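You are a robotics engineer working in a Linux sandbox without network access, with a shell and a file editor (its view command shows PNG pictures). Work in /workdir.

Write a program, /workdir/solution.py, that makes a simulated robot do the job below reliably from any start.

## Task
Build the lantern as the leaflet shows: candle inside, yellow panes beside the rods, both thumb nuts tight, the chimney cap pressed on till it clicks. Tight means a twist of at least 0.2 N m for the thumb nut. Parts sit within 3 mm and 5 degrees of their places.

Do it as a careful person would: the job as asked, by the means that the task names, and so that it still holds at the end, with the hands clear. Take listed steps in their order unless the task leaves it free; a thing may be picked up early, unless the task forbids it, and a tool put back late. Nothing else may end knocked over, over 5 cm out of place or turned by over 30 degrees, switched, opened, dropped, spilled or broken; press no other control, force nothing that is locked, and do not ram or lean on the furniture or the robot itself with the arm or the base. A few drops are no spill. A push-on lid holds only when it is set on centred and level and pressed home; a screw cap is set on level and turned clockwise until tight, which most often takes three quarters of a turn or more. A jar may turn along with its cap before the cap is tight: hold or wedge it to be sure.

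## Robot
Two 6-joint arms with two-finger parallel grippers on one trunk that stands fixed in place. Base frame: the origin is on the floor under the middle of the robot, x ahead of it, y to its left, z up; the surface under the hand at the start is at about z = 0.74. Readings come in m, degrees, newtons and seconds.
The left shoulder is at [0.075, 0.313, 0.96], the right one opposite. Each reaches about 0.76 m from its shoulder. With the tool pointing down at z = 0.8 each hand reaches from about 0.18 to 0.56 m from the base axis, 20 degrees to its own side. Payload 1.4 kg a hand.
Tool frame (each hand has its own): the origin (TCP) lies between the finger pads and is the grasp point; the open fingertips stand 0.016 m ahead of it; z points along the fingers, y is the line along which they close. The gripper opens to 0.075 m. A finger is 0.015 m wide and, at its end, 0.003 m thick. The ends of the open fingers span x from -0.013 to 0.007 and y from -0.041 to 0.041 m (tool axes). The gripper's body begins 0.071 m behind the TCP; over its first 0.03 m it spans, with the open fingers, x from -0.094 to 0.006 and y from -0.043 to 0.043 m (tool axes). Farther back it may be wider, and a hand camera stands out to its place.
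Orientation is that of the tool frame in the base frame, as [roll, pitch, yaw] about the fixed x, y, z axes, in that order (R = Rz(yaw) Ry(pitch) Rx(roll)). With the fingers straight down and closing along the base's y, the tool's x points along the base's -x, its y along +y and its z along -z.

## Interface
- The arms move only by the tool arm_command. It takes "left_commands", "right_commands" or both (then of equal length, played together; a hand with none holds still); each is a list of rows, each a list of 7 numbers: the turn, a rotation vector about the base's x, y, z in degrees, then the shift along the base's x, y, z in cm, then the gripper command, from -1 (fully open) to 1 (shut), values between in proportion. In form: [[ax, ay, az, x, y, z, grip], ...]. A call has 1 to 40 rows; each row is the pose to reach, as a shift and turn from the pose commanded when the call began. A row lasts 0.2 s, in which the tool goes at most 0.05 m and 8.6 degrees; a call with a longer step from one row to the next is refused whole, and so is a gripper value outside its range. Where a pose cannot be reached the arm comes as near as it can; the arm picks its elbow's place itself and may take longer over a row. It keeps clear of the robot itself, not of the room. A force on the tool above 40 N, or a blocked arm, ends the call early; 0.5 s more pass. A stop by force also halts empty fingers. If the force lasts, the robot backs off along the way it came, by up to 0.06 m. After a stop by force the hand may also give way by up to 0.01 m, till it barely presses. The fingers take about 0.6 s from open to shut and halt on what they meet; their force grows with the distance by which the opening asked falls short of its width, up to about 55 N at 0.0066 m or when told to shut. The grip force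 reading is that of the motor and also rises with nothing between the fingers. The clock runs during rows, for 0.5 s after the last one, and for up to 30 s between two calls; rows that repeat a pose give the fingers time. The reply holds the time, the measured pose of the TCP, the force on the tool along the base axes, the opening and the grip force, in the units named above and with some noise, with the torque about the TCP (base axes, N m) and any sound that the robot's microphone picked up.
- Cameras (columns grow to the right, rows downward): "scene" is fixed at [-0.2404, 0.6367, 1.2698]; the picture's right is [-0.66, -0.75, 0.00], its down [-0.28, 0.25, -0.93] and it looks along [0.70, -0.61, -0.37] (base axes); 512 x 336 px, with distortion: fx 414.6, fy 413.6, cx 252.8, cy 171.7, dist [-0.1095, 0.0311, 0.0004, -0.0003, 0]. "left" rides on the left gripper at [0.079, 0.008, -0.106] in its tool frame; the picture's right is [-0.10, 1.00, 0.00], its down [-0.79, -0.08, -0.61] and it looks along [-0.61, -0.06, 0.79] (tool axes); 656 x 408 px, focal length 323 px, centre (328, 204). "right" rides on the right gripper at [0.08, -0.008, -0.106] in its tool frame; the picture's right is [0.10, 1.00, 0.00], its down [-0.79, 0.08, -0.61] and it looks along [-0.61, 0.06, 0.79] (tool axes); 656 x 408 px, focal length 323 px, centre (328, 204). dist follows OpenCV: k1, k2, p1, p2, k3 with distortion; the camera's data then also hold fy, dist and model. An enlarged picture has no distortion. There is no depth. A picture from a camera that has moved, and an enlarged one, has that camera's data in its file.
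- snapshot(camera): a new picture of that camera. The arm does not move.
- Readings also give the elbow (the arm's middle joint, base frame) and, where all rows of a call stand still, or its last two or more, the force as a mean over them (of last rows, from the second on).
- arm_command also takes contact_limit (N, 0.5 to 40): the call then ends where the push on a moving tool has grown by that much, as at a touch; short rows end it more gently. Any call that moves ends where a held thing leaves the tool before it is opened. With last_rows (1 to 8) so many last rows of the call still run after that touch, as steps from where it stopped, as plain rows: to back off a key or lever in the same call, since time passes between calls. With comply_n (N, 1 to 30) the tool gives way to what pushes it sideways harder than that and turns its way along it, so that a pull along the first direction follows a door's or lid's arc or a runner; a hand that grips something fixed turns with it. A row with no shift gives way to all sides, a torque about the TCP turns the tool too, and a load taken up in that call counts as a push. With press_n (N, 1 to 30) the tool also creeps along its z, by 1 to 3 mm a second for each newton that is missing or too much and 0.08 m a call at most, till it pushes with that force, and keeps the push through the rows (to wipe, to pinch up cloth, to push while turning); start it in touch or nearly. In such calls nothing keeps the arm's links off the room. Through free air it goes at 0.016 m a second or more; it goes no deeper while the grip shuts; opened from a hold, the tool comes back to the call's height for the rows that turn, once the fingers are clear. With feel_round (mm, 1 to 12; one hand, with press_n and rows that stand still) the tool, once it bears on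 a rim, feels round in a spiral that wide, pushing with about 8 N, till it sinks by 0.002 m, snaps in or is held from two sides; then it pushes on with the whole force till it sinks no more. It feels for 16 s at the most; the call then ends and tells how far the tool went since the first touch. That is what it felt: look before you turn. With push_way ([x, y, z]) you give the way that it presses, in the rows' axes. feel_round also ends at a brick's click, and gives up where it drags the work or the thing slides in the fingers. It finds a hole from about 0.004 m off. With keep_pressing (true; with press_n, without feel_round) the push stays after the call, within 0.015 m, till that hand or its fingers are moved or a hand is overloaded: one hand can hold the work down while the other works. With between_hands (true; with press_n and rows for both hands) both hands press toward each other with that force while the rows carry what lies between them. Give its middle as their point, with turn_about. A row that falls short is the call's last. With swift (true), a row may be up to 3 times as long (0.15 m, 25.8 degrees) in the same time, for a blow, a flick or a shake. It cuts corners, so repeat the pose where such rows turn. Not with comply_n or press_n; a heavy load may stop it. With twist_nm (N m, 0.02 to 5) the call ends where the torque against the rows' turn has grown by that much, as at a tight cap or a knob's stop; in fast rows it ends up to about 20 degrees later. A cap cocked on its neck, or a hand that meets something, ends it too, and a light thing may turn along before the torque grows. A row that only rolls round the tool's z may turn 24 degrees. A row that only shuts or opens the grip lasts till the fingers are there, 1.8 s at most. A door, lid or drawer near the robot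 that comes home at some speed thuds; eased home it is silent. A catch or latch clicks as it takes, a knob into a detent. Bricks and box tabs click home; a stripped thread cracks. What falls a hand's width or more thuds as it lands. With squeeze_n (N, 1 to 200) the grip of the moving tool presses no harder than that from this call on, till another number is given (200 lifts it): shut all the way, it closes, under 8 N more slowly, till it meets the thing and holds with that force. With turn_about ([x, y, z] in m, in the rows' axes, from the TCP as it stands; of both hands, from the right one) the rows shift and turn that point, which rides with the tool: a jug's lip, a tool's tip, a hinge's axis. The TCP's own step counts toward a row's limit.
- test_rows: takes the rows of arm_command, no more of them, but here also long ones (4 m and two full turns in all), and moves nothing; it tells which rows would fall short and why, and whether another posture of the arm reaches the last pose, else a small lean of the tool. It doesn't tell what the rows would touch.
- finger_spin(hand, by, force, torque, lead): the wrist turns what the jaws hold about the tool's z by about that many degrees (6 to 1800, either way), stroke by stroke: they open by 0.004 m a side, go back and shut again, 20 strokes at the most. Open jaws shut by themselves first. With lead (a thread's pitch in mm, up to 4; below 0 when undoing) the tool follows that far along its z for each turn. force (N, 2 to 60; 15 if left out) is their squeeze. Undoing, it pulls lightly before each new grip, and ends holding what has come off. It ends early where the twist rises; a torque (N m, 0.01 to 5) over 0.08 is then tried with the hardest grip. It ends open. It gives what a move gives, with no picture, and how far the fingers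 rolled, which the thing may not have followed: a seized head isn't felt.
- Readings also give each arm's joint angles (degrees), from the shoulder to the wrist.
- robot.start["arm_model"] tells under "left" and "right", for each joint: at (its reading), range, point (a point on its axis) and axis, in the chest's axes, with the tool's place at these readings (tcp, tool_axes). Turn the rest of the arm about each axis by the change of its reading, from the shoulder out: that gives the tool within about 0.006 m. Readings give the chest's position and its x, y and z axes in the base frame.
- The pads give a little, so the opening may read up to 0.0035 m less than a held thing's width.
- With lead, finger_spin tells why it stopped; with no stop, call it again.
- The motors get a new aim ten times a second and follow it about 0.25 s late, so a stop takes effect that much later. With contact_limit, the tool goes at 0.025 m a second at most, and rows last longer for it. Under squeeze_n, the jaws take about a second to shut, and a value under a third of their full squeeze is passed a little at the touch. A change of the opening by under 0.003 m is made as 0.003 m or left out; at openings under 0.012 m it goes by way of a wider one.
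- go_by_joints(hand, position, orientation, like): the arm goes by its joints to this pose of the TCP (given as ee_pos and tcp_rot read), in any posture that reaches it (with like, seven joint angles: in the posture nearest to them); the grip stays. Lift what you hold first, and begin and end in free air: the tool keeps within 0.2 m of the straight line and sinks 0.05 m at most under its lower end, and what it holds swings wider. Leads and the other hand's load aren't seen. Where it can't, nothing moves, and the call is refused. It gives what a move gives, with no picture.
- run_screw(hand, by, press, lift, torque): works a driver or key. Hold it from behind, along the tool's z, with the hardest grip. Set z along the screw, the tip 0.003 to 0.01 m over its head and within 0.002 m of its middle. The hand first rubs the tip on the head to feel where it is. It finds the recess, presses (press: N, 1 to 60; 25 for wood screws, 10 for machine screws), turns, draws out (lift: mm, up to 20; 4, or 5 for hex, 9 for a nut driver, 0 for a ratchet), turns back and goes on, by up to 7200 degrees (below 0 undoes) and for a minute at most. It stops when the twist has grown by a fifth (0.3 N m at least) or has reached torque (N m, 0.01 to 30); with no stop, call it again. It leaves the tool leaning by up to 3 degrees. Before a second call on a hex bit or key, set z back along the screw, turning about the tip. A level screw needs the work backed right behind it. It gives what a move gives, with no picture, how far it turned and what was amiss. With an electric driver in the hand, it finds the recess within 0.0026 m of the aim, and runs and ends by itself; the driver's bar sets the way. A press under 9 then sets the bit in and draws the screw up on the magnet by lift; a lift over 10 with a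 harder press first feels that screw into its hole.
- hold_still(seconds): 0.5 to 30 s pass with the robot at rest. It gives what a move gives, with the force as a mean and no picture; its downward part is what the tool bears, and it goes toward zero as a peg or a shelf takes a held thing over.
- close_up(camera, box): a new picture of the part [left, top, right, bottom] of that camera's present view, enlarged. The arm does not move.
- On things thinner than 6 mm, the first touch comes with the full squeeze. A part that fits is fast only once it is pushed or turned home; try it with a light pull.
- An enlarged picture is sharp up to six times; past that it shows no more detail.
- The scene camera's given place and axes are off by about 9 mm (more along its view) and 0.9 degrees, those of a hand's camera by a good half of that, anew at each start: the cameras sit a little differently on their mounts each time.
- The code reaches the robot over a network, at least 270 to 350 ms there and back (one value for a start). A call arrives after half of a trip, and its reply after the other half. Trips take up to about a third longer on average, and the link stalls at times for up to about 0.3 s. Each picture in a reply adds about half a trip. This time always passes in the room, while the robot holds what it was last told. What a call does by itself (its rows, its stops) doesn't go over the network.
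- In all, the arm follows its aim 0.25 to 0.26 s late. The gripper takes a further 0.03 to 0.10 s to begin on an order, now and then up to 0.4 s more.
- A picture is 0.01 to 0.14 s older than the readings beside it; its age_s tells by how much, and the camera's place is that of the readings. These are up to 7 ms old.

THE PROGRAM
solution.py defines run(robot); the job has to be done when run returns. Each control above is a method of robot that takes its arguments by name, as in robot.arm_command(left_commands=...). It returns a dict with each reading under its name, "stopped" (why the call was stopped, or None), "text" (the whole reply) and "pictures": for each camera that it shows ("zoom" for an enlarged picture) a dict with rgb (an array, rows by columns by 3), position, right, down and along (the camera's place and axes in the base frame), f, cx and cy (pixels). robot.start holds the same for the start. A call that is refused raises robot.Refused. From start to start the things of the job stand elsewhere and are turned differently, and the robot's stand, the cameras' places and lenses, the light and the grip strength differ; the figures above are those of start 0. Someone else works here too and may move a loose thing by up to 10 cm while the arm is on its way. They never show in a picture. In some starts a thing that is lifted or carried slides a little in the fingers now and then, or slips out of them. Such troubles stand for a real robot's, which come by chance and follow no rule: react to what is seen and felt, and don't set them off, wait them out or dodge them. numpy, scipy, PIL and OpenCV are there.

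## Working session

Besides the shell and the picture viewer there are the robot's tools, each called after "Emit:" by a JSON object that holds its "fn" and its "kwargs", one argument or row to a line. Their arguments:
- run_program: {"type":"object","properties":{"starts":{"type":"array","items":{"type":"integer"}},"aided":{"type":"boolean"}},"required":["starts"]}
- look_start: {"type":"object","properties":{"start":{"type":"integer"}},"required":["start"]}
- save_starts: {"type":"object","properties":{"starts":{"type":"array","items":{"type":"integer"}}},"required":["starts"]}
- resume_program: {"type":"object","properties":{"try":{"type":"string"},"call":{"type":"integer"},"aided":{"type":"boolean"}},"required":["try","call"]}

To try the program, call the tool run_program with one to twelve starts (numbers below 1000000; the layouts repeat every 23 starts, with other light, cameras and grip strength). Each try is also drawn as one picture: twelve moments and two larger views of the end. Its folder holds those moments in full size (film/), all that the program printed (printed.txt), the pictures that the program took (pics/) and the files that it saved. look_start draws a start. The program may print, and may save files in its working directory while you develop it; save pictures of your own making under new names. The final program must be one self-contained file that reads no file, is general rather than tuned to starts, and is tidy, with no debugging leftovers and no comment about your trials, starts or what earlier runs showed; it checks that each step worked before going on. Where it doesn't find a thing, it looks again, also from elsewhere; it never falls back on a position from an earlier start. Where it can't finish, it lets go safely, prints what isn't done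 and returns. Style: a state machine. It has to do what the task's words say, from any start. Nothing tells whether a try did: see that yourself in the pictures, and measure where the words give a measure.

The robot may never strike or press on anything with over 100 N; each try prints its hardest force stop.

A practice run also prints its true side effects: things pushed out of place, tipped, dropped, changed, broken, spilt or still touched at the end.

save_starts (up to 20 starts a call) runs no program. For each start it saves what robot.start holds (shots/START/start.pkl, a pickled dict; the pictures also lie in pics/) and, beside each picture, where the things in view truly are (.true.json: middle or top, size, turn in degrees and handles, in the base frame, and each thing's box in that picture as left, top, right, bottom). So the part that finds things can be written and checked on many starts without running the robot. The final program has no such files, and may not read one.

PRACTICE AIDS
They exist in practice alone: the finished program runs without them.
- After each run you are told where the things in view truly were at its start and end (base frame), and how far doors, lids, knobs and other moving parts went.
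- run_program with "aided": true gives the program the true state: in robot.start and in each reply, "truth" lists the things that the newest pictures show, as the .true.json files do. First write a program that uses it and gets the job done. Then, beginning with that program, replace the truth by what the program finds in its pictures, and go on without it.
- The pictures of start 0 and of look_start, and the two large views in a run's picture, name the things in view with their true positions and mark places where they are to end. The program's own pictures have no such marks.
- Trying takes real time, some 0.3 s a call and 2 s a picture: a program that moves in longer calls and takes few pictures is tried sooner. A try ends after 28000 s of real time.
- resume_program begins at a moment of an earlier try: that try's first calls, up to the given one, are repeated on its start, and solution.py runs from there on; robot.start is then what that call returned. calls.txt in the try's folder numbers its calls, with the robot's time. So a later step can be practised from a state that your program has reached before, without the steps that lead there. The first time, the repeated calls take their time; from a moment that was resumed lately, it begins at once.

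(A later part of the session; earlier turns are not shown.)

```bash
cd /workdir; cat src/70_handling.py
```

```text
# ---------------------------------------------------------------- handling things

LIFT = 35 * MM
BODY_PLAY = 0.08  # room kept between the hand and the table, for each metre behind the grasp point
TILTS = (0, *(sign * tilt for tilt in (10, 20, 30, 45, 52, 60, 75, 90, 120, 135) for sign in (1, -1)))

# grip: the tool's pose in the thing's frame; end: the pose that the thing is taken to.
Plan = namedtuple("Plan", "arm grip end")


def grips(kind, tilts, lowers=(0,)):
    """The ways to hold a thing, at its usual point or so much lower, best first: a cost, and the
    grips that its symmetry makes alike."""
    period, found = kind.spin or kind.sides, []
    sides = range(0, 360 if any(kind.hold[:2]) else period, kind.sides)
    for tilt, shallower, side, lower in itertools.product(tilts, range(0, 16 - kind.depth, 4)[:3], sides, lowers):
        R = tool_axes(side, tilt)
        G = pose((kind.hold - R[:, 2] * (kind.depth + shallower) - Z * lower) * MM, R)
        alike = [pose(R=turn(Z * spin)) @ G for spin in range(0, 360, period)]
        found.append(((tilt / 25) ** 2 + shallower, alike))
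    return sorted(found, key=lambda entry: entry[0])


def wide_for(kind):
    """The opening with which the fingers go round a thing."""
    return min(Arm.OPEN, (kind.width + 22) * MM)


def narrow_for(kind):
    """The opening with which the fingers leave a thing."""
    return (kind.width + 12) * MM


def backed(T, kind):
    """The tool's pose T, drawn back till the fingers are clear of a thing."""
    top = kind.shape.corners[:, 2].max() - kind.hold[2] * MM
    return T @ pose(-Z * max(45 * MM, top + 28 * MM))


class Handler(Finder):
    """Takes hold of things, carries them and slides them over the table."""

    def strain(self, arm, kind, T, opening, obstacles, lift=0.0):
        """How awkward it is to hold something with the tool at T and to lift it from there;
        infinite if the arm or the room does not allow it."""
        poses, room, gap, other = [T, backed(T, kind), rise(T, lift)], math.inf, 12 * MM, self.other(arm)
        for P in poses:
            room = min(room, arm.room(P))
            if room < 3:
                return math.inf
        if self.elbow_room(arm, arm.joints(T), other.joints(PARKED[other.hand])) < 0:
            return math.inf
        hand = hand_shape(opening, True)
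        play = BODY_PLAY * np.maximum(-hand.corners[:, 2], 0)
        gap = min(gap, (apply(T, hand.corners)[:, 2] - play).min() - TABLE)
        for P in poses:
            gap = self.gap([(hand, np.eye(4))], P, obstacles, gap)
            if gap < 1.1 * MM:
                return math.inf
        return 16 / room + 10 * MM / gap + (arm.joints(T)[5] / 90) ** 2

    def plan(self, thing, targets, arms, tilts=TILTS, lift=LIFT, lowers=(0,)):
        """The best way to take a thing in one grip to the first target that allows it, or None.
        After setbacks the choice varies."""
        kind, here, best, least = thing.kind, self.obstacles(), None, math.inf
        ways = list(itertools.product(grips(kind, tilts, lowers), arms))

        @lru_cache(maxsize=None)
        def taking(way):
            (_, alike), arm = ways[way]
            return [self.strain(arm, kind, thing.pose @ G, wide_for(kind), here, LIFT)
                    + self.chance.random() * min(self.setbacks, 2) for G in alike]

        for target in targets:
            there = [*self.obstacles(thing), Blocker(thing.shape, target, 0)]
            for way, ((cost, alike), arm) in enumerate(ways):
                if cost + 2 < least and cost + min(taking(way)) < least:
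                    first = taking(way)
                    last = [self.strain(arm, kind, target @ G, narrow_for(kind), there, lift) for G in alike]
                    if cost + min(first) + min(last) < least:
                        grip, least = alike[np.argmin(first)], cost + min(first) + min(last)
                        best = Plan(arm, grip, target @ alike[np.argmin(last)] @ inverse(grip))
            if best:
                break
        return best

    def sweeps(self, thing, way):
        """The things that one would brush by sliding a thing through these poses."""
        return [other for other in self.things if other not in self.group(thing) and any(
            gap_between(thing.shape, T, other.shape, other.pose, 15 * MM) < 15 * MM for T in way)]

    def plan_slide(self, thing, way, arms):
        """The best plans, one for each arm, to slide a thing through the poses; None if there are none."""
        kind, group, choices = thing.kind, self.group(thing), []
        stages = [(T, [*self.obstacles(*group), *(Blocker(part.shape, T @ inverse(thing.pose) @ part.pose, 0)
                                                  for part in group)])
                  for T in (way[0], way[-1], way[len(way) // 2])]
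        for arm in arms:
            choices.append([])
            for cost, alike in grips(kind, (0, 10, 20, 30, 40, 50)):
                G = min(alike, key=lambda G: length(origin(way[-1] @ G) - ROOTS[arm.hand]))
                for T, obstacles in stages:
                    if cost < math.inf:
                        cost += self.strain(arm, kind, T @ G, wide_for(kind), obstacles) / 2
                if cost < math.inf:
                    choices[-1].append((cost, Plan(arm, G, way[-1])))
        hand = hand_shape(wide_for(kind), True)
        for team in sorted(itertools.product(*choices), key=lambda team: sum(cost for cost, _ in team)):
            places = [(plan.grip, backed(plan.grip, kind)) for _, plan in team]
            if len(team) == 1 or all(gap_between(hand, A, hand, B, 0.04) > 0.035
                                     for A, B in itertools.product(*places)):
                return [plan for _, plan in team]
        return None

    def refresh(self, arm, thing):
        """Look at a thing, or at what it stands in, and put its pose right; tells if it is there."""
        whole = self.whole(thing)
        things, shape = self.frame(whole)
        picture = self.look(arm, apply(whole.pose, shape.corners), 3)
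        if whole is self.base:
            return self.anchor(arm, picture)
        picture.blockers = self.blockers(arm, things)
        tilt = 2 if whole.shape is ROOF or whole.parent else 0.5
        doubt = self.doubt(arm, whole.pose, vec(3, 3, tilt) * MM, vec(tilt, tilt, 2))
        fit = locate(picture, shape, whole.pose, doubt, enough=0.8)
        note(f"refresh {whole.kind.name}", [picture], shape, fit, step_between(whole.pose, fit.pose))  #DBG
        if fit.share < 0.68 or fit.count < 30:
            return False
        whole.put(fit.pose, whole.parent)
        return True

    def take_hold(self, thing, plans):
        kind = thing.kind
        for arm, grip, _ in plans:
            arm.grip = arm.grip_for(wide_for(kind))
            self.travel(arm, backed(thing.pose @ grip, kind), exact=True, ask_way=arm is plans[0].arm)
            if not self.refresh(arm, thing):
                thing.lost = thing.shape is POST
                self.whole(thing).lost = True
                raise Trouble(f"the {kind.name} is not where it was")
        for arm, grip, _ in plans:
            T, arm.busy_with = thing.pose @ grip, kind
            above = between(backed(T, kind), T, 0.2)
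            miss = arm.settle([*arm.line(above, 10 * MM), *arm.line(T, 10 * MM, above)], Arm.GENTLY)
            say("at grasp", step_between(T, arm.pose))  #DBG
            if miss > 6 * MM:
                self.whole(thing).lost = True
                raise Trouble(f"the fingers met something on their way to the {kind.name}")
            arm.shut(kind.squeeze)
            say("shut", arm.opening, step_between(T, arm.pose))  #DBG
        if not all(plan.arm.grips(kind) for plan in plans):
            thing.lost = self.whole(thing).lost = True
            raise Trouble(f"the fingers missed the {kind.name}")

    def let_go(self, kind, *arms):
        """Take the strain off what the fingers hold, open them and draw back."""
        with suppress(Trouble):
            send({arm: [arm.aim(arm.q)] * 2 for arm in arms})
        for arm in arms:
            arm.goal, arm.held = arm.q, None
            arm.set_fingers(narrow_for(kind))
        for arm in arms:
            arm.busy_with = None
            arm.move(backed(arm.aimed, kind), 8 * MM)

    def pick_up(self, thing, plan, lift=LIFT):
        arm, holder = plan.arm, thing.parent
        self.take_hold(thing, [plan])
        thing.put(arm.pose @ centred(thing.kind, inverse(arm.pose) @ thing.pose, inverse(plan.grip)), arm)
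        arm.held = thing
        if holder is self.other(arm):
            self.let_go(thing.kind, holder)
        arm.move(rise(arm.aimed, lift), 7 * MM)
        if not arm.grips(thing.kind):
            raise Trouble(f"the {thing.kind.name} slipped out of the fingers")

    def rake(self, thing):
        """Draw a lying post sideways toward an arm with its open fingers, if there is room."""
        arm, across = self.nearest_arm(thing.centre), unit(np.cross(Z, thing.pose[:3, 2]))
        across *= math.copysign(1, across @ (ROOTS[arm.hand] - thing.centre))
        start = pose(level(thing.centre - 21 * MM * across) + Z * (TABLE + 21 * MM), tool_axes(heading(-across), 35))
        others = self.obstacles(thing)
        pull = max((turn(Z * slant) @ across * 70 * MM for slant in (0, 20, -20, 40, -40)), key=lambda pull: min(
            gap_between(POST, shifted(thing.pose, pull), other.shape, other.pose, 10 * MM) for other in others))
        end = shifted(start, pull)
        if all(self.strain(arm, thing.kind, T, Arm.OPEN, others, LIFT) < math.inf for T in (start, end)):
            arm.grip = arm.grip_for(Arm.OPEN)
            self.travel(arm, rise(start, LIFT), exact=True)
            arm.settle(arm.line(start, 8 * MM), Arm.GENTLY)
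            arm.move(end, 6 * MM)
            arm.move(shifted(end, 2 * LIFT * Z - 0.4 * pull), 10 * MM)

    def slide(self, thing, way, plans):
        """Slide a thing through the poses, pulling as hard as its friction turns out to need."""
        self.take_hold(thing, plans)
        arms, force = [plan.arm for plan in plans], thing.kind.weight / len(plans)
        grips_now = [inverse(thing.pose) @ arm.pose for arm in arms]
        for T in [*way[1:], *[way[-1]] * 4]:
            ends = [T @ grip for grip in grips_now]
            pulls = [level(origin(end) - origin(arm.pose)) for arm, end in zip(arms, ends)]
            if max(map(length, pulls)) < 5 * MM:
                continue
            low = Z * (0.5 * thing.kind.hold[2] * MM)
            send({arm: [arm.aim(arm.joints(between(arm.pose, end, share)), unit(pull) * force - Z, -low @ end[:3, :3])
                        for share in (0.25, 0.5, 0.75, 1, 1)] for arm, end, pull in zip(arms, ends, pulls)})
            lag = np.mean([(origin(end) - origin(arm.pose)) @ unit(pull) for arm, end, pull in zip(arms, ends, pulls)])
            force = float(np.clip(force + 90 * lag, 0, 12))
            say("slide", T, force, *(step_between(end, arm.pose) for arm, end in zip(arms, ends)), [a.opening for a in arms])  #DBG
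        miss = np.mean([origin(arm.pose) - origin(end) for arm, end in zip(arms, ends)], axis=0)
        if thing is self.base:
            self.calibration.place_base(shifted(way[-1], level(miss)), 4 * MM, 3)
        else:
            thing.put(shifted(way[-1], level(miss)))
        self.let_go(thing.kind, *arms)
        if not self.refresh(arms[0], thing):
            thing.lost = True
            raise Trouble(f"the {thing.kind.name} did not come along")


def centred(kind, found, planned):
    """Where a thing comes to lie in the tool's frame as the fingers shut on it."""
    point = apply(found, vec(*kind.hold) * MM) * (1, 0, 1)
    return pose(point - planned[:3, :3] @ kind.hold * MM, planned[:3, :3])
```

```bash
cd /workdir; cat src/75_fitting.py
```

```text
# ---------------------------------------------------------------- fitting parts

TIGHT = 0.32  # N m as read: the twist that is asked for, and the wrist's own friction
SPARE_SPOTS = [(0.3, -0.27), (0.3, -0.34), (0.24, -0.22), (0.3, -0.41), (0.43, 0.01), (0.3, 0.34), (0.3, 0.27)]

# Where the parts go on the base (x, y and z in millimetres, and yaw), how high above its place
# a part first meets the lantern, and the tilts of the tool with which it may be put there.
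Fitting = namedtuple("Fitting", "places entry tilts hands")
FITTINGS = {
    "candle": Fitting([(0, 0, 24, 0)], 10 * MM, TILTS[:7], "left or right"),
    "post": Fitting([(50 * i, 50 * j, 6, 0) for i, j in QUARTERS], 18 * MM, TILTS[:13], "left"),
    "red pane": Fitting([(0, 50 * j, 24, 0) for j in SIDES], 106 * MM, range(-30, 31, 5), "left"),
    "yellow pane": Fitting([(50 * i, 0, 24, 90) for i in SIDES], 106 * MM, range(-30, 31, 5), "left"),
    "roof": Fitting([(0, 0, 130.3, 0)], 15.7 * MM, TILTS[:9], "right"),
    "nut": Fitting([(80.1 * i, 0, 134, 0) for i in SIDES], 12 * MM, (0,), "left or right"),
    "cap": Fitting([(0, 0, 184, 0)], 9.5 * MM, TILTS[:3], "left or right")}


def places_of(name):
    return [flat_pose(x * MM, y * MM, z * MM, yaw) for x, y, z, yaw in FITTINGS[name].places]


class Fitter(Handler):
    """Puts parts into their places, while the other hand's camera watches."""

    def spare_places(self, thing):
        """Free places on the table for a part: upright ones, those from which a squat part falls
        upright, those in which it lies on its side, and those in which it lies upside down."""
        others, stances = self.obstacles(thing), [(0, 0), (0, 90)]
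        if thing.shape in FASTENERS:
            stances = [(0, 0), *((way, 28) for way in (0, 180, 90, -90)), (0, 90), (0, 180)]
        if thing.shape is POST and cdist([thing.pose[:2, 3]], SPARE_SPOTS).min() > 20 * MM:
            stances.reverse()
        spots = SPARE_SPOTS[::-1] if thing.shape is POST else SPARE_SPOTS
        for (way, lean), (x, y) in itertools.product(stances, spots):
            R = turn(Z * (way + math.copysign(90, y))) @ turn(Y * lean)
            low = (thing.shape.corners @ R.T)[:, 2].min()
            T = pose((x, y, TABLE - low), R)
            if min(gap_between(thing.shape, T, o.shape, o.pose, 0.04) for o in others) > 0.039:
                yield T

    def set_aside(self, thing):
        """Set a part down where it is out of the way and easy to take."""
        if thing.shape in FASTENERS and upside_down(thing.pose):
            return self.turn_over(thing)
        lowers = range(0, 97, 24) if thing.shape is POST else (0,)
        plan = thing.shape is not PANE and self.plan(thing, self.spare_places(thing), self.arms, lowers=lowers)
        if not plan:
            thing.lost = thing.parent is None
            if thing.lost and thing.shape is POST and lean_of(thing.pose) > 80:
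                self.rake(thing)
            raise Trouble(f"no way to take the {thing.kind.name}")
        self.pick_up(thing, plan)
        self.put_down(plan.arm, plan.end)

    def turn_over(self, thing):
        """Hold a squat part that lies upside down out to the other hand, which sets it down upright."""
        kind, giver = thing.kind, self.nearest_arm(thing.centre)
        taker, side = self.other(giver), 1 if giver is self.right else -1
        meetings = [pose((0.42, 0.05 * side, z), turn(Z * 102 * side) @ turn(Y * 90)) for z in (1, 1.08)]
        plan = self.plan(thing, meetings, [giver], (150, 160, -150, -160), 0, (4,))
        if not plan:
            thing.lost = True
            raise Trouble(f"no way to turn the {kind.name} over")
        self.pick_up(thing, plan)
        self.travel(giver, plan.end @ plan.grip, exact=True)
        crosswise = [G for G in grips(kind, (0,))[0][1] if abs(G[:3, 1] @ plan.grip[:3, 1]) < 0.1]
        grip = max(crosswise, key=lambda G: taker.room(backed(thing.pose @ G, kind)))
        self.pick_up(thing, Plan(taker, grip, None))
        self.park(giver)
        self.put_away(taker)

    def put_away(self, arm):
        """Set the held part down on a spare place, in whatever grip it is."""
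        thing = arm.held
        if thing.shape is PANE and thing.slot is not None:
            return self.put_back(arm)
        for T, spin in itertools.product(self.spare_places(thing), range(0, 360, 30)):
            T = turned(T, turn(Z * spin), apply(T, thing.shape.middle))
            if self.strain(arm, thing.kind, T @ inverse(thing.local), arm.opening, self.obstacles(thing)) < 9:
                return self.put_down(arm, T)
        raise Trouble(f"no room to put the {thing.kind.name} down")

    def put_back(self, arm):
        """Stand the held part in its slot in the rack again."""
        thing = arm.held
        tool = max((self.rack.pose @ thing.slot @ flat_pose(0, 0, 0, yaw) @ inverse(thing.local)
                    for yaw in (0, 180)), key=arm.room)
        self.travel(arm, rise(tool, LIFT), exact=True)
        arm.move(tool, 4 * MM)
        thing.parent, thing.local = self.rack, thing.slot
        self.let_go(thing.kind, arm)

    def put_down(self, arm, T):
        thing = arm.held
        tool = T @ inverse(thing.local)
        self.travel(arm, rise(tool, 18 * MM), exact=True)
        arm.move(rise(tool, -4 * MM), 4 * MM)
        T = shifted(T, level(origin(thing.pose) - origin(T)))
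        thing.put(T if lean_of(T) > 45 else flat_pose(*T[:2, 3], TABLE, yaw_of(T)))
        thing.lost = thing.shape in FASTENERS and lean_of(T) > 45
        self.let_go(thing.kind, arm)

    def shove(self, thing, way, arms):
        """Slide a thing along a way, or along its first half; or else clear that way first."""
        in_the_way = self.sweeps(thing, way)
        if in_the_way:
            if in_the_way[0].kind.name not in FITTINGS:
                raise Trouble(f"the {in_the_way[0].kind.name} is in the way")
            return self.set_aside(in_the_way[0])
        for part in (way, way[:len(way) // 2 + 1]):
            plans = self.plan_slide(thing, part, arms)
            if plans:
                return self.slide(thing, part, plans)
        raise Trouble(f"no way to take hold of the {thing.kind.name}")

    def holding(self, arm, place, height):
        """The tool's pose that has the held part so high over its place."""
        return rise(self.base.pose @ place, height) @ inverse(arm.held.local)

    def offset(self, thing, place):
        """Where a part is from its place."""
        return origin(thing.pose) - origin(self.base.pose @ place)

    def engaged(self, thing, place):
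        """Whether a part has gone into its place, if not yet all the way."""
        offset, entry = self.offset(thing, place), FITTINGS[thing.kind.name].entry
        return length(level(offset)) < 4 * MM and offset[2] < entry - 3.5 * MM and lean_of(thing.pose) < 4

    def watching(self, arm, place, T):
        """A pose from which the other hand sees the held part from the side, the tool being at T."""
        thing, watcher = arm.held, self.other(arm)
        points = apply(T @ thing.local, thing.shape.skin)
        points = points[points[:, 2] < points[:, 2].min() + 30 * MM]
        if thing.shape is ROOF:
            points = np.vstack([points, points - Z * 0.1])
        handy = heading(self.base.centre - ROOTS[watcher.hand])
        azimuth = handy + np.clip(wrap(heading(T[:3, 1]) - handy, 180), -30, 30)
        return self.vantage(watcher, [thing], points, 0.27, 36, azimuth, beside=[T, self.holding(arm, place, 0)])

    def stand_by(self, arm, place):
        """Bring the held part over its place, and the other hand to where it sees it."""
        watcher, thing = self.other(arm), arm.held
        if self.engaged(thing, place):
            return self.travel(watcher, self.watching(arm, place, arm.pose), ask_way=False)
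        T = self.holding(arm, place, FITTINGS[thing.kind.name].entry + 14 * MM)
        view = self.watching(arm, place, T)
        self.travel(watcher, view)
        self.travel(arm, T)
        self.travel(watcher, view, ask_way=False)

    def observe(self, arm, thing, place, doubts):
        """Where both cameras show a part that is at or over its place; None if they don't."""
        viewers, pictures, shape = (self.other(arm), arm), [], thing.shape
        points = np.vstack([apply(thing.pose, shape.corners), apply(self.base.pose, BASE.corners)])
        for viewer in viewers:
            pictures.append(self.look(viewer, points, 2.5))
            self.anchor(viewer, pictures[-1], thing)
        if min(picture.slack for picture in pictures) > 1 * MM:
            self.base.lost = True
            raise Trouble("the base is not where it was")
        for viewer, picture in zip(viewers, pictures):
            picture.blockers = self.blockers(viewer, [thing])
        T, height, fits = thing.pose, self.offset(thing, place)[2], []
        if shape is PANE and self.engaged(thing, place) and height < 15 * MM:
            T, doubts = rise(self.base.pose @ place, height), IN_GROOVES
        for doubt in doubts:
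            starts = [locate(picture, shape, T, doubt, 0.8).pose for picture in pictures]
            fits.append(fit_edges(pictures, shape, T, doubt, starts, (6, 4, 3)))
            if fits[-1].share > 0.8:
                break
        fit = max(fits, key=lambda fit: fit.share)
        if shape is POST:
            fit = fit_edges(pictures, shape, lengthwise(pictures, shape, fit.pose), doubts[0], reaches=(3, 3))
        note(f"observe {thing.kind.name}", pictures, shape, fit, step_between(T, fit.pose), against_truth(self, thing, fit.pose), Quiet((T, doubts)))  #DBG
        if fit.share < 0.62:
            return None
        return wick_up(pictures, fit.pose) if shape is CANDLE and not arm.held else fit.pose

    def measure(self, arm, place):
        """Find how the held part truly lies in the fingers, between which it may have slid."""
        thing = arm.held
        rates = frame_rates(arm.pose, thing.pose)
        sliding = rates @ spread(vec(2, 0, 2) * MM, vec(0, 2, 0)) @ rates.T
        T = self.observe(arm, thing, place, [spread(1.5 * MM, 1) + sliding * much for much in (1, 16)])
        if T is None:
            raise Trouble(f"the {thing.kind.name} is not seen in the fingers")
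        thing.put(T, arm)

    def lift_clear(self, arm, place):
        """If the held part touches its place, raise it off."""
        offset = self.offset(arm.held, place)
        short = FITTINGS[arm.held.kind.name].entry + 7.5 * MM - offset[2]
        if short > 5 * MM and length(level(offset)) < 20 * MM:
            arm.move(rise(arm.pose, short), 5 * MM)

    def poise(self, arm, place):
        """Bring the held part to rest exactly over its place; tells if nothing hindered that."""
        height = FITTINGS[arm.held.kind.name].entry + 4.5 * MM
        self.lift_clear(arm, place)
        for _ in range(3):
            arm.settle(arm.line(self.holding(arm, place, height), 6 * MM), Arm.GENTLY)
            miss = length(level(self.offset(arm.held, place)))
            say("poised", self.offset(arm.held, place) * 1e3 - Z * height * 1e3)  #DBG
            if miss < 0.7 * MM:
                break
        return miss < 3 * MM

    def feel_in(self, arm, place):
        """If the held part rests on the rim of its place, slide it round lightly till it sinks in."""
        thing, entry = arm.held, FITTINGS[arm.held.kind.name].entry
        T, pressed = self.holding(arm, place, entry - 6 * MM), arm.aimed
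        for radius in (5 * MM, 6.5 * MM, 8 * MM):
            if self.engaged(thing, place) or self.offset(thing, place)[2] < entry - 5 * MM:
                break
            arm.play([arm.joints(shifted(T, toward(way) * radius)) for way in range(0, 360, 30)])
            say("circled", self.offset(thing, place) * 1e3)  #DBG
        if not near(arm.aimed, pressed, 1 * MM, 1):
            arm.move(pressed, 3 * MM)

    def seat(self, arm, place):
        """Lower the held part into its place till it is seen there, or felt to stop right there."""
        thing, entry = arm.held, FITTINGS[arm.held.kind.name].entry
        before, beyond = math.inf, 5 * MM
        for attempt in range(8):
            self.measure(arm, place)
            height = self.offset(thing, place)[2]
            if not self.engaged(thing, place):
                if self.poise(arm, place):
                    arm.move(self.holding(arm, place, entry - 10 * MM), 2.5 * MM)
                    if thing.shape is NUT or attempt > 1:
                        self.feel_in(arm, place)
            elif thing.shape in FASTENERS or height < 1.5 * MM or before - 0.6 * MM < height < 3 * MM:
                return
            else:
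                arm.move(self.holding(arm, place, -beyond), 6 * MM)
                before, beyond = height, beyond + 4 * MM
                say("pushed", self.offset(thing, place) * 1e3, (arm.q - arm.goal).round(2).tolist())  #DBG
                if abs(self.offset(thing, place)[2]) < 1.2 * MM:
                    return
            say("lowered", self.offset(thing, place) * 1e3, (arm.q - arm.goal).round(2).tolist())  #DBG
        raise Trouble(f"the {thing.kind.name} does not go home")

    def hand_over(self, arm):
        """Count the held part as sitting on the lantern, to be looked at anew once it is fast."""
        thing, arm.held = arm.held, None
        thing.put(thing.pose, self.base)
        thing.fast, thing.lost, self.base.lost = False, True, True

    def stroke(self, arm, place):
        """Joint angles, a degree apart, by which the hand can turn a nut clockwise."""
        nut, G = rise(self.base.pose @ place, 1.5 * MM), grips(KINDS["nut"], (0,))[0][1][0]
        joints = [arm.joints(nut @ flat_pose(0, 0, 0, -yaw) @ G) for yaw in range(720)]
        runs = [list(run) for possible, run in itertools.groupby(joints, lambda q: joint_room(q) > 4) if possible]
        runs = sorted((run for run in runs if len(run) >= 45), key=len, reverse=True)
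        if not runs:
            raise Trouble(f"the {arm.hand} arm has no room to turn the nut")
        run = min(runs, key=lambda run: min(abs(q[5] - arm.q[5]) for q in run) // 5)
        return run[max(0, len(run) - 169) // 2:][:169]

    def regrasp(self, arm, stroke, squeeze):
        """Open the fingers, go back to the start of a stroke and shut them on the nut again."""
        here = np.argmin([abs(q[5] - arm.q[5]) for q in stroke])
        arm.goal = arm.q
        arm.set_fingers(wide_for(KINDS["nut"]))
        arm.settle(stroke[:here + 1:21][::-1], Arm.GENTLY, swift=True)
        arm.shut(squeeze)
        if not arm.grips(KINDS["nut"]):
            raise Trouble("the fingers missed the nut")

    def screw_down(self, arm, nut, place):
        """Run the nut down in quick strokes and make its last turn in short steps, till the
        wrist has felt it tight in two fresh grips."""
        stroke, felt_tight = self.stroke(arm, place), 0
        free_turns = min(self.offset(nut, place)[2], THREAD) / PITCH - 0.6
        for _ in range(int(free_turns * 360 / len(stroke))):
            self.regrasp(arm, stroke, nut.kind.squeeze)
            arm.twist(stroke[::14], swift=True)
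            say("stroke", arm.moment[2], arm.opening)  #DBG
        for _ in range(1400 // len(stroke)):
            self.regrasp(arm, stroke, 200)
            step = 3 if felt_tight else 7
            for k in range(step, len(stroke), 3 * step):
                torque = arm.twist(stroke[k:k + 3 * step:step])
                if "nutlog" in CONFIG: self.look(arm)  #DBG
                say("step", k, torque, arm.opening, arm.pose, (arm.q - arm.goal).round(2).tolist(), [(t["centre"], t["yaw"]) for t in truth("nut") + truth("lantern base") if "nutlog" in CONFIG and length(np.subtract(t["centre"], origin(arm.pose))) < 0.13])  #DBG
                if torque > TIGHT:
                    break
            felt_tight = felt_tight + 1 if torque > TIGHT else 0
            if felt_tight == 2:
                return
        raise Trouble("the nut does not get tight")

    def press_home(self, arm, cap):
        """Set the fingertips on the cap's shoulder and press harder and harder till it snaps on."""
        headings = heading(-arm.pose[:3, 0]) + np.arange(-90, 91, 10)
        T = max((pose(origin(cap.pose) + Z * 38 * MM, tool_axes(yaw)) for yaw in headings), key=arm.room)
        self.let_go(cap.kind, arm)
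        arm.busy_with, arm.grip = cap.kind, arm.grip_for(26 * MM)
        arm.settle(arm.line(T, 8 * MM), Arm.GENTLY, squeeze_n=200)
        for force in range(3, 42, 3):
            sunk = T[2, 3] - arm.pose[2, 3]
            if sunk > 20 * MM:
                break
            heard = arm.play([arm.joints(rise(T, -sunk))] * 3, -Z * force)["text"].partition("heard:")[2]
            say("press", force, (origin(arm.pose) - origin(T)) * 1e3, heard, DEV["robot"].last[arm.hand + "_force"], arm.opening * 1e3)  #DBG
            if "snap" in heard or "click" in heard:
                return
        raise Trouble("the cap does not click")

    def settled(self, thing, T, place):
        """Take a part that is seen at T as fitted, if that is its place; tells if it is."""
        thing.put(T)
        thing.fitted = thing.fast and self.engaged(thing, place) and length(self.offset(thing, place)) < 3.2 * MM
        if thing.fitted:
            x, y, _ = apply(inverse(self.base.pose), origin(T))
            exact = flat_pose(x, y, place[2, 3], yaw_of(T) - yaw_of(self.base.pose))
            thing.parent, thing.local = self.base, exact if thing.shape is ROOF else place
        return thing.fitted

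    def release(self, arm, place):
        """Let go of a part that is home, and see that it stays there."""
        thing, home = arm.held, self.base.pose @ place
        thing.put(home)
        self.let_go(thing.kind, arm)
        T = self.observe(arm, thing, place, [spread(1.5 * MM, 1), spread(8 * MM, 5)])
        thing.lost = T is None
        if T is None or not self.settled(thing, T, place):
            raise Trouble(f"the {thing.kind.name} did not stay in its place")

    def open_places(self, name):
        taken = [origin(thing.local) for thing in self.named(name) if thing.fitted]
        return [T for T in places_of(name) if all(length(origin(T) - spot) > 20 * MM for spot in taken)]

    def loose(self, name):
        return [thing for thing in self.named(name) if not thing.fitted]
```

```bash
cd /workdir; grep -a -h -o "heard:.*" runs/050_start*/replies.txt | sort | uniq -c | sort -rn | head -20; grep -a -n -B8 -A3 "snap" runs/050_start265/replies.txt | grep -av snapshot | cut -c1-300 | head -60; grep -a -n "press\b" runs/050_start265/trace.txt | head -24 | cut -c1-200
```

```text
      4 heard: snap
      1 heard: snap | stops so far: 1, the hardest at 40 N | stopped in row 3 (right hand): the force on the tool passed its limit at 40 N (the readings are from after the stop); the commanded pose is now the measured one
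      1 heard: pop | stops so far: 7, the hardest at 44 N
3-#3 arm_command {'left_commands': 10} t: 3.9 | left_ee_pos: [0.2913, 0.299, 1.0353] | left_tcp_rot: [-180.0, 19.0, 180.0] | left_force: [3.1, 1.2, 2.8] | left_moment: [-0.05, 0.0, -0.08] | left_opening: 0.075 | left_gripper_force: 0.1 | left_joint angles: [0.3, -15.3, 0.0, 104.8, 71.5, 90.1, 0.2] |
4-#4 arm_command {'right_commands': 8} t: 6.4 | left_ee_pos: [0.2913, 0.299, 1.0353] | left_tcp_rot: [180.0, 18.9, -180.0] | left_force: [1.2, 0.3, 0.7] | left_moment: [0.01, 0.02, -0.01] | left_opening: 0.075 | left_gripper_force: 0.1 | left_joint angles: [0.2, -15.3, 0.0, 104.8, 71.5, 90.0, 0.2] |
6-#6 arm_command {'right_commands': 14} t: 11.2 | left_ee_pos: [0.2912, 0.299, 1.0352] | left_tcp_rot: [180.0, 18.9, -180.0] | left_force: [1.4, 0.3, 0.7] | left_moment: [-0.02, -0.01, -0.01] | left_opening: 0.075 | left_gripper_force: 0.0 | left_joint angles: [0.3, -15.3, 0.0, 104.8, 71.5, 90.1, 0.
7-#7 close_up {'camera': 'right', 'box': [160.32332748788815, 0.0, 488.32332748788815, 204.0]} 2.00 times; it has an f, cx and cy of its own
8-#8 arm_command {'right_commands': 7} t: 14.1 | left_ee_pos: [0.2912, 0.2989, 1.0352] | left_tcp_rot: [180.0, 18.9, -180.0] | left_force: [1.9, 0.9, 1.0] | left_moment: [0.01, 0.05, -0.03] | left_opening: 0.075 | left_gripper_force: 0.1 | left_joint angles: [0.3, -15.3, 0.0, 104.8, 71.5, 90.1, 0.2]
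--
17-#17 arm_command {'left_commands': 8} t: 32.4 | left_ee_pos: [0.4568, 0.1043, 0.9805] | left_tcp_rot: [179.6, 26.6, 105.7] | left_force: [5.8, -3.4, 2.4] | left_moment: [0.11, 0.04, 0.03] | left_opening: 0.075 | left_gripper_force: 0.0 | left_joint angles: [22.8, 28.5, 0.0, 69.1, 64.9, 69.8, -48.2
18-#18 close_up {'camera': 'left', 'box': [153.68380106736223, 0.0, 511.892846333694, 222.78855254369412]} 1.83 times; it has an f, cx and cy of its own
19-#19 arm_command {'left_commands': 11} t: 36.0 | left_ee_pos: [0.424, 0.0235, 0.9958] | left_tcp_rot: [-177.1, 16.9, 172.2] | left_force: [9.7, -8.2, 4.6] | left_moment: [0.09, 0.04, -0.08] | left_opening: 0.075 | left_gripper_force: 0.0 | left_joint angles: [36.7, 38.7, 0.0, 48.4, 76.6, 95.5, 27.
20-#20 close_up {'camera': 'left', 'box': [167.13990654198898, 0.0, 495.139906541989, 204.0]} 2.00 times; it has an f, cx and cy of its own
21-#21 arm_command {'left_commands': 10} t: 39.4 | left_ee_pos: [0.431, 0.0425, 0.9925] | left_tcp_rot: [164.9, 6.2, 99.0] | left_force: [-7.4, 7.0, -5.6] | left_moment: [-0.06, -0.15, 0.08] | left_opening: 0.075 | left_gripper_force: 0.0 | left_joint angles: [41.2, 36.5, 0.0, 54.3, 74.7, 97.7, -40.
22-#22 close_up {'camera': 'left', 'box': [116.65202705753936, 0.0, 485.3499140646828, 229.31210045566243]} 1.78 times; it has an f, cx and cy of its own
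23-#23 arm_command {'left_commands': 15} t: 43.9 | left_ee_pos: [0.2985, 0.2969, 1.0409] | left_tcp_rot: [-179.2, 21.6, 178.8] | left_force: [-2.5, 1.7, -3.9] | left_moment: [-0.02, -0.08, -0.07] | left_opening: 0.075 | left_gripper_force: 0.1 | left_joint angles: [0.0, -15.9, 0.0, 104.3, 70.0, 88.8
24-#24 arm_command {'left_commands': 5} t: 45.9 | left_ee_pos: [0.2865, 0.2365, 1.057] | left_tcp_rot: [-178.4, 28.1, 171.9] | left_force: [4.3, -1.6, 6.1] | left_moment: [0.05, 0.08, 0.03] | left_opening: 0.075 | left_gripper_force: 0.0 | left_joint angles: [15.8, -21.6, 0.0, 105.9, 67.6, 92.0, 6.8
27-#27 arm_command {'right_commands': 9} t: 54.7 | left_ee_pos: [0.2864, 0.2362, 1.0572] | left_tcp_rot: [-178.4, 28.2, 171.7] | left_force: [0.6, -0.5, 0.5] | left_moment: [0.03, 0.04, 0.04] | left_opening: 0.075 | left_gripper_force: 0.1 | left_joint angles: [15.9, -21.6, 0.0, 105.9, 67.6, 92.0, 6
31-#31 arm_command {'right_commands': 11} t: 60.9 | left_ee_pos: [0.2864, 0.2361, 1.0573] | left_tcp_rot: [-178.4, 28.2, 171.7] | left_force: [0.4, 1.2, -0.7] | left_moment: [0.02, 0.0, -0.02] | left_opening: 0.075 | left_gripper_force: 0.0 | left_joint angles: [16.0, -21.6, 0.0, 105.9, 67.6, 92.0, 
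32-#32 close_up {'camera': 'right', 'box': [226.50782692179627, 44.88515667830949, 413.9363983503677, 161.45658524973805]} 3.50 times; it has an f, cx and cy of its own
33-#33 arm_command {'right_commands': 9} t: 64.1 | left_ee_pos: [0.2864, 0.2361, 1.0573] | left_tcp_rot: [-178.4, 28.2, 171.7] | left_force: [1.1, 0.3, -0.6] | left_moment: [-0.01, -0.01, -0.02] | left_opening: 0.075 | left_gripper_force: 0.0 | left_joint angles: [15.9, -21.6, 0.0, 105.9, 67.6, 92.0
--
653-#653 arm_command {'right_commands': 6} t: 1467.2 | left_ee_pos: [0.2982, 0.2973, 1.0408] | left_tcp_rot: [-178.9, 21.6, 179.4] | left_force: [2.0, -0.1, 1.0] | left_moment: [0.02, 0.05, -0.02] | left_opening: 0.0438 | left_gripper_force: 0.0 | left_joint angles: [-0.2, -15.9, 0.0, 104.3, 70.0, 8
654-#654 arm_command {'right_commands': 40, 'squeeze_n': 200} t: 1476.0 | left_ee_pos: [0.2981, 0.2974, 1.0407] | left_tcp_rot: [-178.9, 21.6, 179.4] | left_force: [0.8, -0.5, 0.7] | left_moment: [-0.02, 0.05, -0.02] | left_opening: 0.0438 | left_gripper_force: 0.2 | left_joint angles: [-0.3, -15.9,
655-#655 arm_command {'right_commands': 16, 'squeeze_n': 200} t: 1480.0 | left_ee_pos: [0.2981, 0.2974, 1.0407] | left_tcp_rot: [-178.9, 21.6, 179.4] | left_force: [1.1, -0.6, 0.3] | left_moment: [0.0, 0.01, -0.04] | left_opening: 0.0438 | left_gripper_force: 0.0 | left_joint angles: [-0.3, -15.9, 0
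656-#656 arm_command {'right_commands': 3} t: 1481.4 | left_ee_pos: [0.2981, 0.2974, 1.0406] | left_tcp_rot: [-178.9, 21.6, 179.4] | left_force: [1.4, -0.8, 1.0] | left_mean force: [1.15, -0.45, 0.96] | left_moment: [-0.02, 0.02, -0.04] | left_opening: 0.0438 | left_gripper_force: 0.0 | left_joint a
657-#657 arm_command {'right_commands': 3} t: 1482.8 | left_ee_pos: [0.2981, 0.2974, 1.0406] | left_tcp_rot: [-178.9, 21.6, 179.4] | left_force: [2.1, -0.3, 1.3] | left_mean force: [1.11, -0.29, 0.89] | left_moment: [0.01, 0.05, -0.04] | left_opening: 0.0438 | left_gripper_force: 0.0 | left_joint an
658-#658 arm_command {'right_commands': 3} t: 1484.3 | left_ee_pos: [0.2981, 0.2974, 1.0406] | left_tcp_rot: [-178.9, 21.6, 179.4] | left_force: [2.0, 0.1, 0.5] | left_mean force: [0.72, -0.05, 1.02] | left_moment: [-0.04, 0.03, -0.04] | left_opening: 0.0438 | left_gripper_force: 0.0 | left_joint an
659-#659 arm_command {'right_commands': 3} t: 1485.8 | left_ee_pos: [0.2981, 0.2975, 1.0406] | left_tcp_rot: [-178.9, 21.6, 179.4] | left_force: [0.1, 0.1, 1.2] | left_mean force: [0.79, -0.79, 1.02] | left_moment: [0.01, 0.0, -0.06] | left_opening: 0.0438 | left_gripper_force: 0.1 | left_joint angl
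660-#660 arm_command {'right_commands': 3} t: 1487.2 | left_ee_pos: [0.298, 0.2975, 1.0406] | left_tcp_rot: [-178.9, 21.6, 179.4] | left_force: [1.5, -0.6, 0.4] | left_mean force: [1.0, -0.36, 0.68] | left_moment: [-0.01, 0.02, -0.04] | left_opening: 0.0438 | left_gripper_force: 0.1 | left_joint ang
661:#661 arm_command {'right_commands': 3} t: 1488.9 | left_ee_pos: [0.298, 0.2971, 1.0405] | left_tcp_rot: [-178.8, 21.5, 179.4] | left_force: [0.4, -1.0, 0.6] | left_mean force: [0.96, -0.46, 0.95] | left_moment: [-0.01, 0.0, 0.0] | left_opening: 0.0438 | left_gripper_force: 0.0 | left_joint angle
662-#662 arm_command {'right_commands': 2} t: 1490.1 | left_ee_pos: [0.298, 0.2972, 1.0405] | left_tcp_rot: [-178.8, 21.5, 179.4] | left_force: [0.8, -0.7, -1.1] | left_mean force: [0.32, 0.24, -0.17] | left_moment: [-0.01, -0.01, -0.03] | left_opening: 0.0438 | left_gripper_force: 0.1 | left_joint 
663-#663 arm_command {'right_commands': 1} t: 1491.1 | left_ee_pos: [0.298, 0.2971, 1.0405] | left_tcp_rot: [-178.8, 21.5, 179.4] | left_force: [-0.4, -0.5, 0.7] | left_moment: [-0.01, 0.05, 0.01] | left_opening: 0.0438 | left_gripper_force: 0.1 | left_joint angles: [-0.2, -15.9, 0.0, 104.4, 70.0, 8
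664-#664 arm_command {'right_commands': 6} t: 1493.1 | left_ee_pos: [0.298, 0.2972, 1.0405] | left_tcp_rot: [-178.8, 21.5, 179.4] | left_force: [-0.7, -0.8, -0.5] | left_moment: [-0.01, -0.02, 0.02] | left_opening: 0.0438 | left_gripper_force: 0.0 | left_joint angles: [-0.2, -15.9, 0.0, 104.4, 70.0,
461:649 t1454/1970/93 ===== press 
462:656 t1481 press 3 [ 0.4769 -0.3722 -2.0661]  [1.1, 2.6, 2.7] 26.1
463:657 t1483 press 6 [ 0.0762 -0.2741 -2.8434]  [-0.1, -0.3, 4.4] 26.1
464:658 t1484 press 9 [-0.1136 -0.073  -3.2806]  [-1.9, -1.7, 6.0] 26.1
465:659 t1486 press 12 [-0.736   0.2453 -4.0604]  [0.2, 0.7, 10.7] 26.4
466:660 t1487 press 15 [-0.5205 -0.0625 -4.5748]  [-0.7, -1.6, 12.5] 26.7
467:661 t1489 TROUBLE press stopped in row 3 (right hand): the force on the tool passed its limit at 40 N (the readings are from after the stop); the commanded pose is now the measured one
487:686 t1553/2091/102 ===== press 
488:693 t1578 press 3 [ 2.2046  2.4705 -2.7997]  [-4.9, 2.3, -0.6] 26.1
489:694 t1579 press 6 [ 1.7262  1.8919 -3.4104]  [0.8, -0.1, 6.4] 26.1
490:695 t1581 press 9 [ 2.3229  2.3019 -4.1866]  [1.4, -0.6, 8.8] 26.1
491:696 t1583 press 12 [ 1.4436  2.8305 -4.9669]  [-0.2, 1.1, 10.3] 26.4
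492:697 t1584 press 15 [ 2.1392  3.1366 -5.5463]  [-0.7, 0.2, 15.3] 26.7
493:698 t1586 press 18 [ 2.2387  3.5515 -6.4335]  [-0.6, -0.4, 18.2] 26.7
494:699 t1588 press 21 [ 1.5696  2.8773 -7.3387]  [-1.5, 1.9, 21.1] 27
495:700 t1589 press 24 [ 1.0824  4.3036 -9.1792]  [0.1, 0.2, 24.6] 27
496:701 t1590 press 27 [  1.0215   4.9726 -13.3172]  [-1.0, 0.5, 26.4] 27
497:702 t1592 press 30 [  0.5315   4.4103 -14.0662]  [0.9, 0.3, 30.6] 27
498:703 t1593 press 33 [  0.2399   4.3236 -14.5698]  [0.7, -0.8, 33.5] 27.3
499:704 t1594 TROUBLE press stopped in row 3 (left hand): the force on the tool passed its limit at 40 N (the readings are from after the stop); the commanded pose is now the measured one
519:728 t1648/2215/109 ===== press 
520:735 t1674 press 3 [ 0.509   0.8187 -2.6252]  [0.6, -1.3, 1.6] 26.4
521:736 t1675 press 6 [ 0.0288  0.1533 -3.5554]  [2.7, -2.0, 5.7] 26.4
522:737 t1677 press 9 [-0.9765  0.855  -2.6652]  [0.5, 0.1, 9.1] 26.1
```

```bash
cd /workdir; cat dev/build.py; cat dev/debug.py 2>/dev/null | head -230; ls dev
```

```text
"""build.py [final] [key=value ...]: writes /workdir/solution.py"""
import glob,sys,json,re
src=''
for f in sorted(glob.glob('/workdir/src/*.py')): src+=('\n\n' if src else '')+open(f).read().rstrip('\n')+'\n'
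args=dict(a.split('=',1) if '=' in a else (a,1) for a in sys.argv[1:])
if 'final' in args:
    src=''.join(l for l in src.splitlines(True) if '#DBG' not in l)
else:
    src+=open('/workdir/dev/tail.py').read().replace("json.load(open('/workdir/dev/config.json'))",repr(args))
    src+='\n'+open('/workdir/dev/'+args.get('main','main')+'.py').read()
compile(src,'solution.py','exec'); open('/workdir/solution.py','w').write(src); print(len(src.splitlines()),'lines')
aa.py
an1.py
base.py
both.py
build.py
c1.py
c2.py
c3.py
c4.py
c5.py
cal1.py
cal2.py
cal3.py
chain.py
col1.py
crop.py
e1.py
ed.py
exp1.py
f1.py
f2.py
f3.py
f4.py
f5.py
fitbase.py
fitbase2.py
fitbase3.py
fitcap.py
fitfinger.py
fitparts.py
fitroof.py
flip.py
flip2.py
flip3.py
flip4.py
idall.py
idz.py
idz2.py
idz3.py
idz4.py
idz5.py
idz6.py
idz7.py
kin.py
kin0.py
lay.py
lib0.py
main.py
meet.py
mont.py
p1.py
p2.py
p3.py
plot.py
q1.py
q2.py
reach1.py
selfc.py
t1.py
t2.py
t3.py
t4.py
t5.py
t6.py
t7.py
t8.py
tail.py
tr.sh
tries.py
tumble.py
v.py
vp.py
x1.py
x2.py
x3.py
x4.py
x5.py
x6.py
x_.py
zooms.py
```

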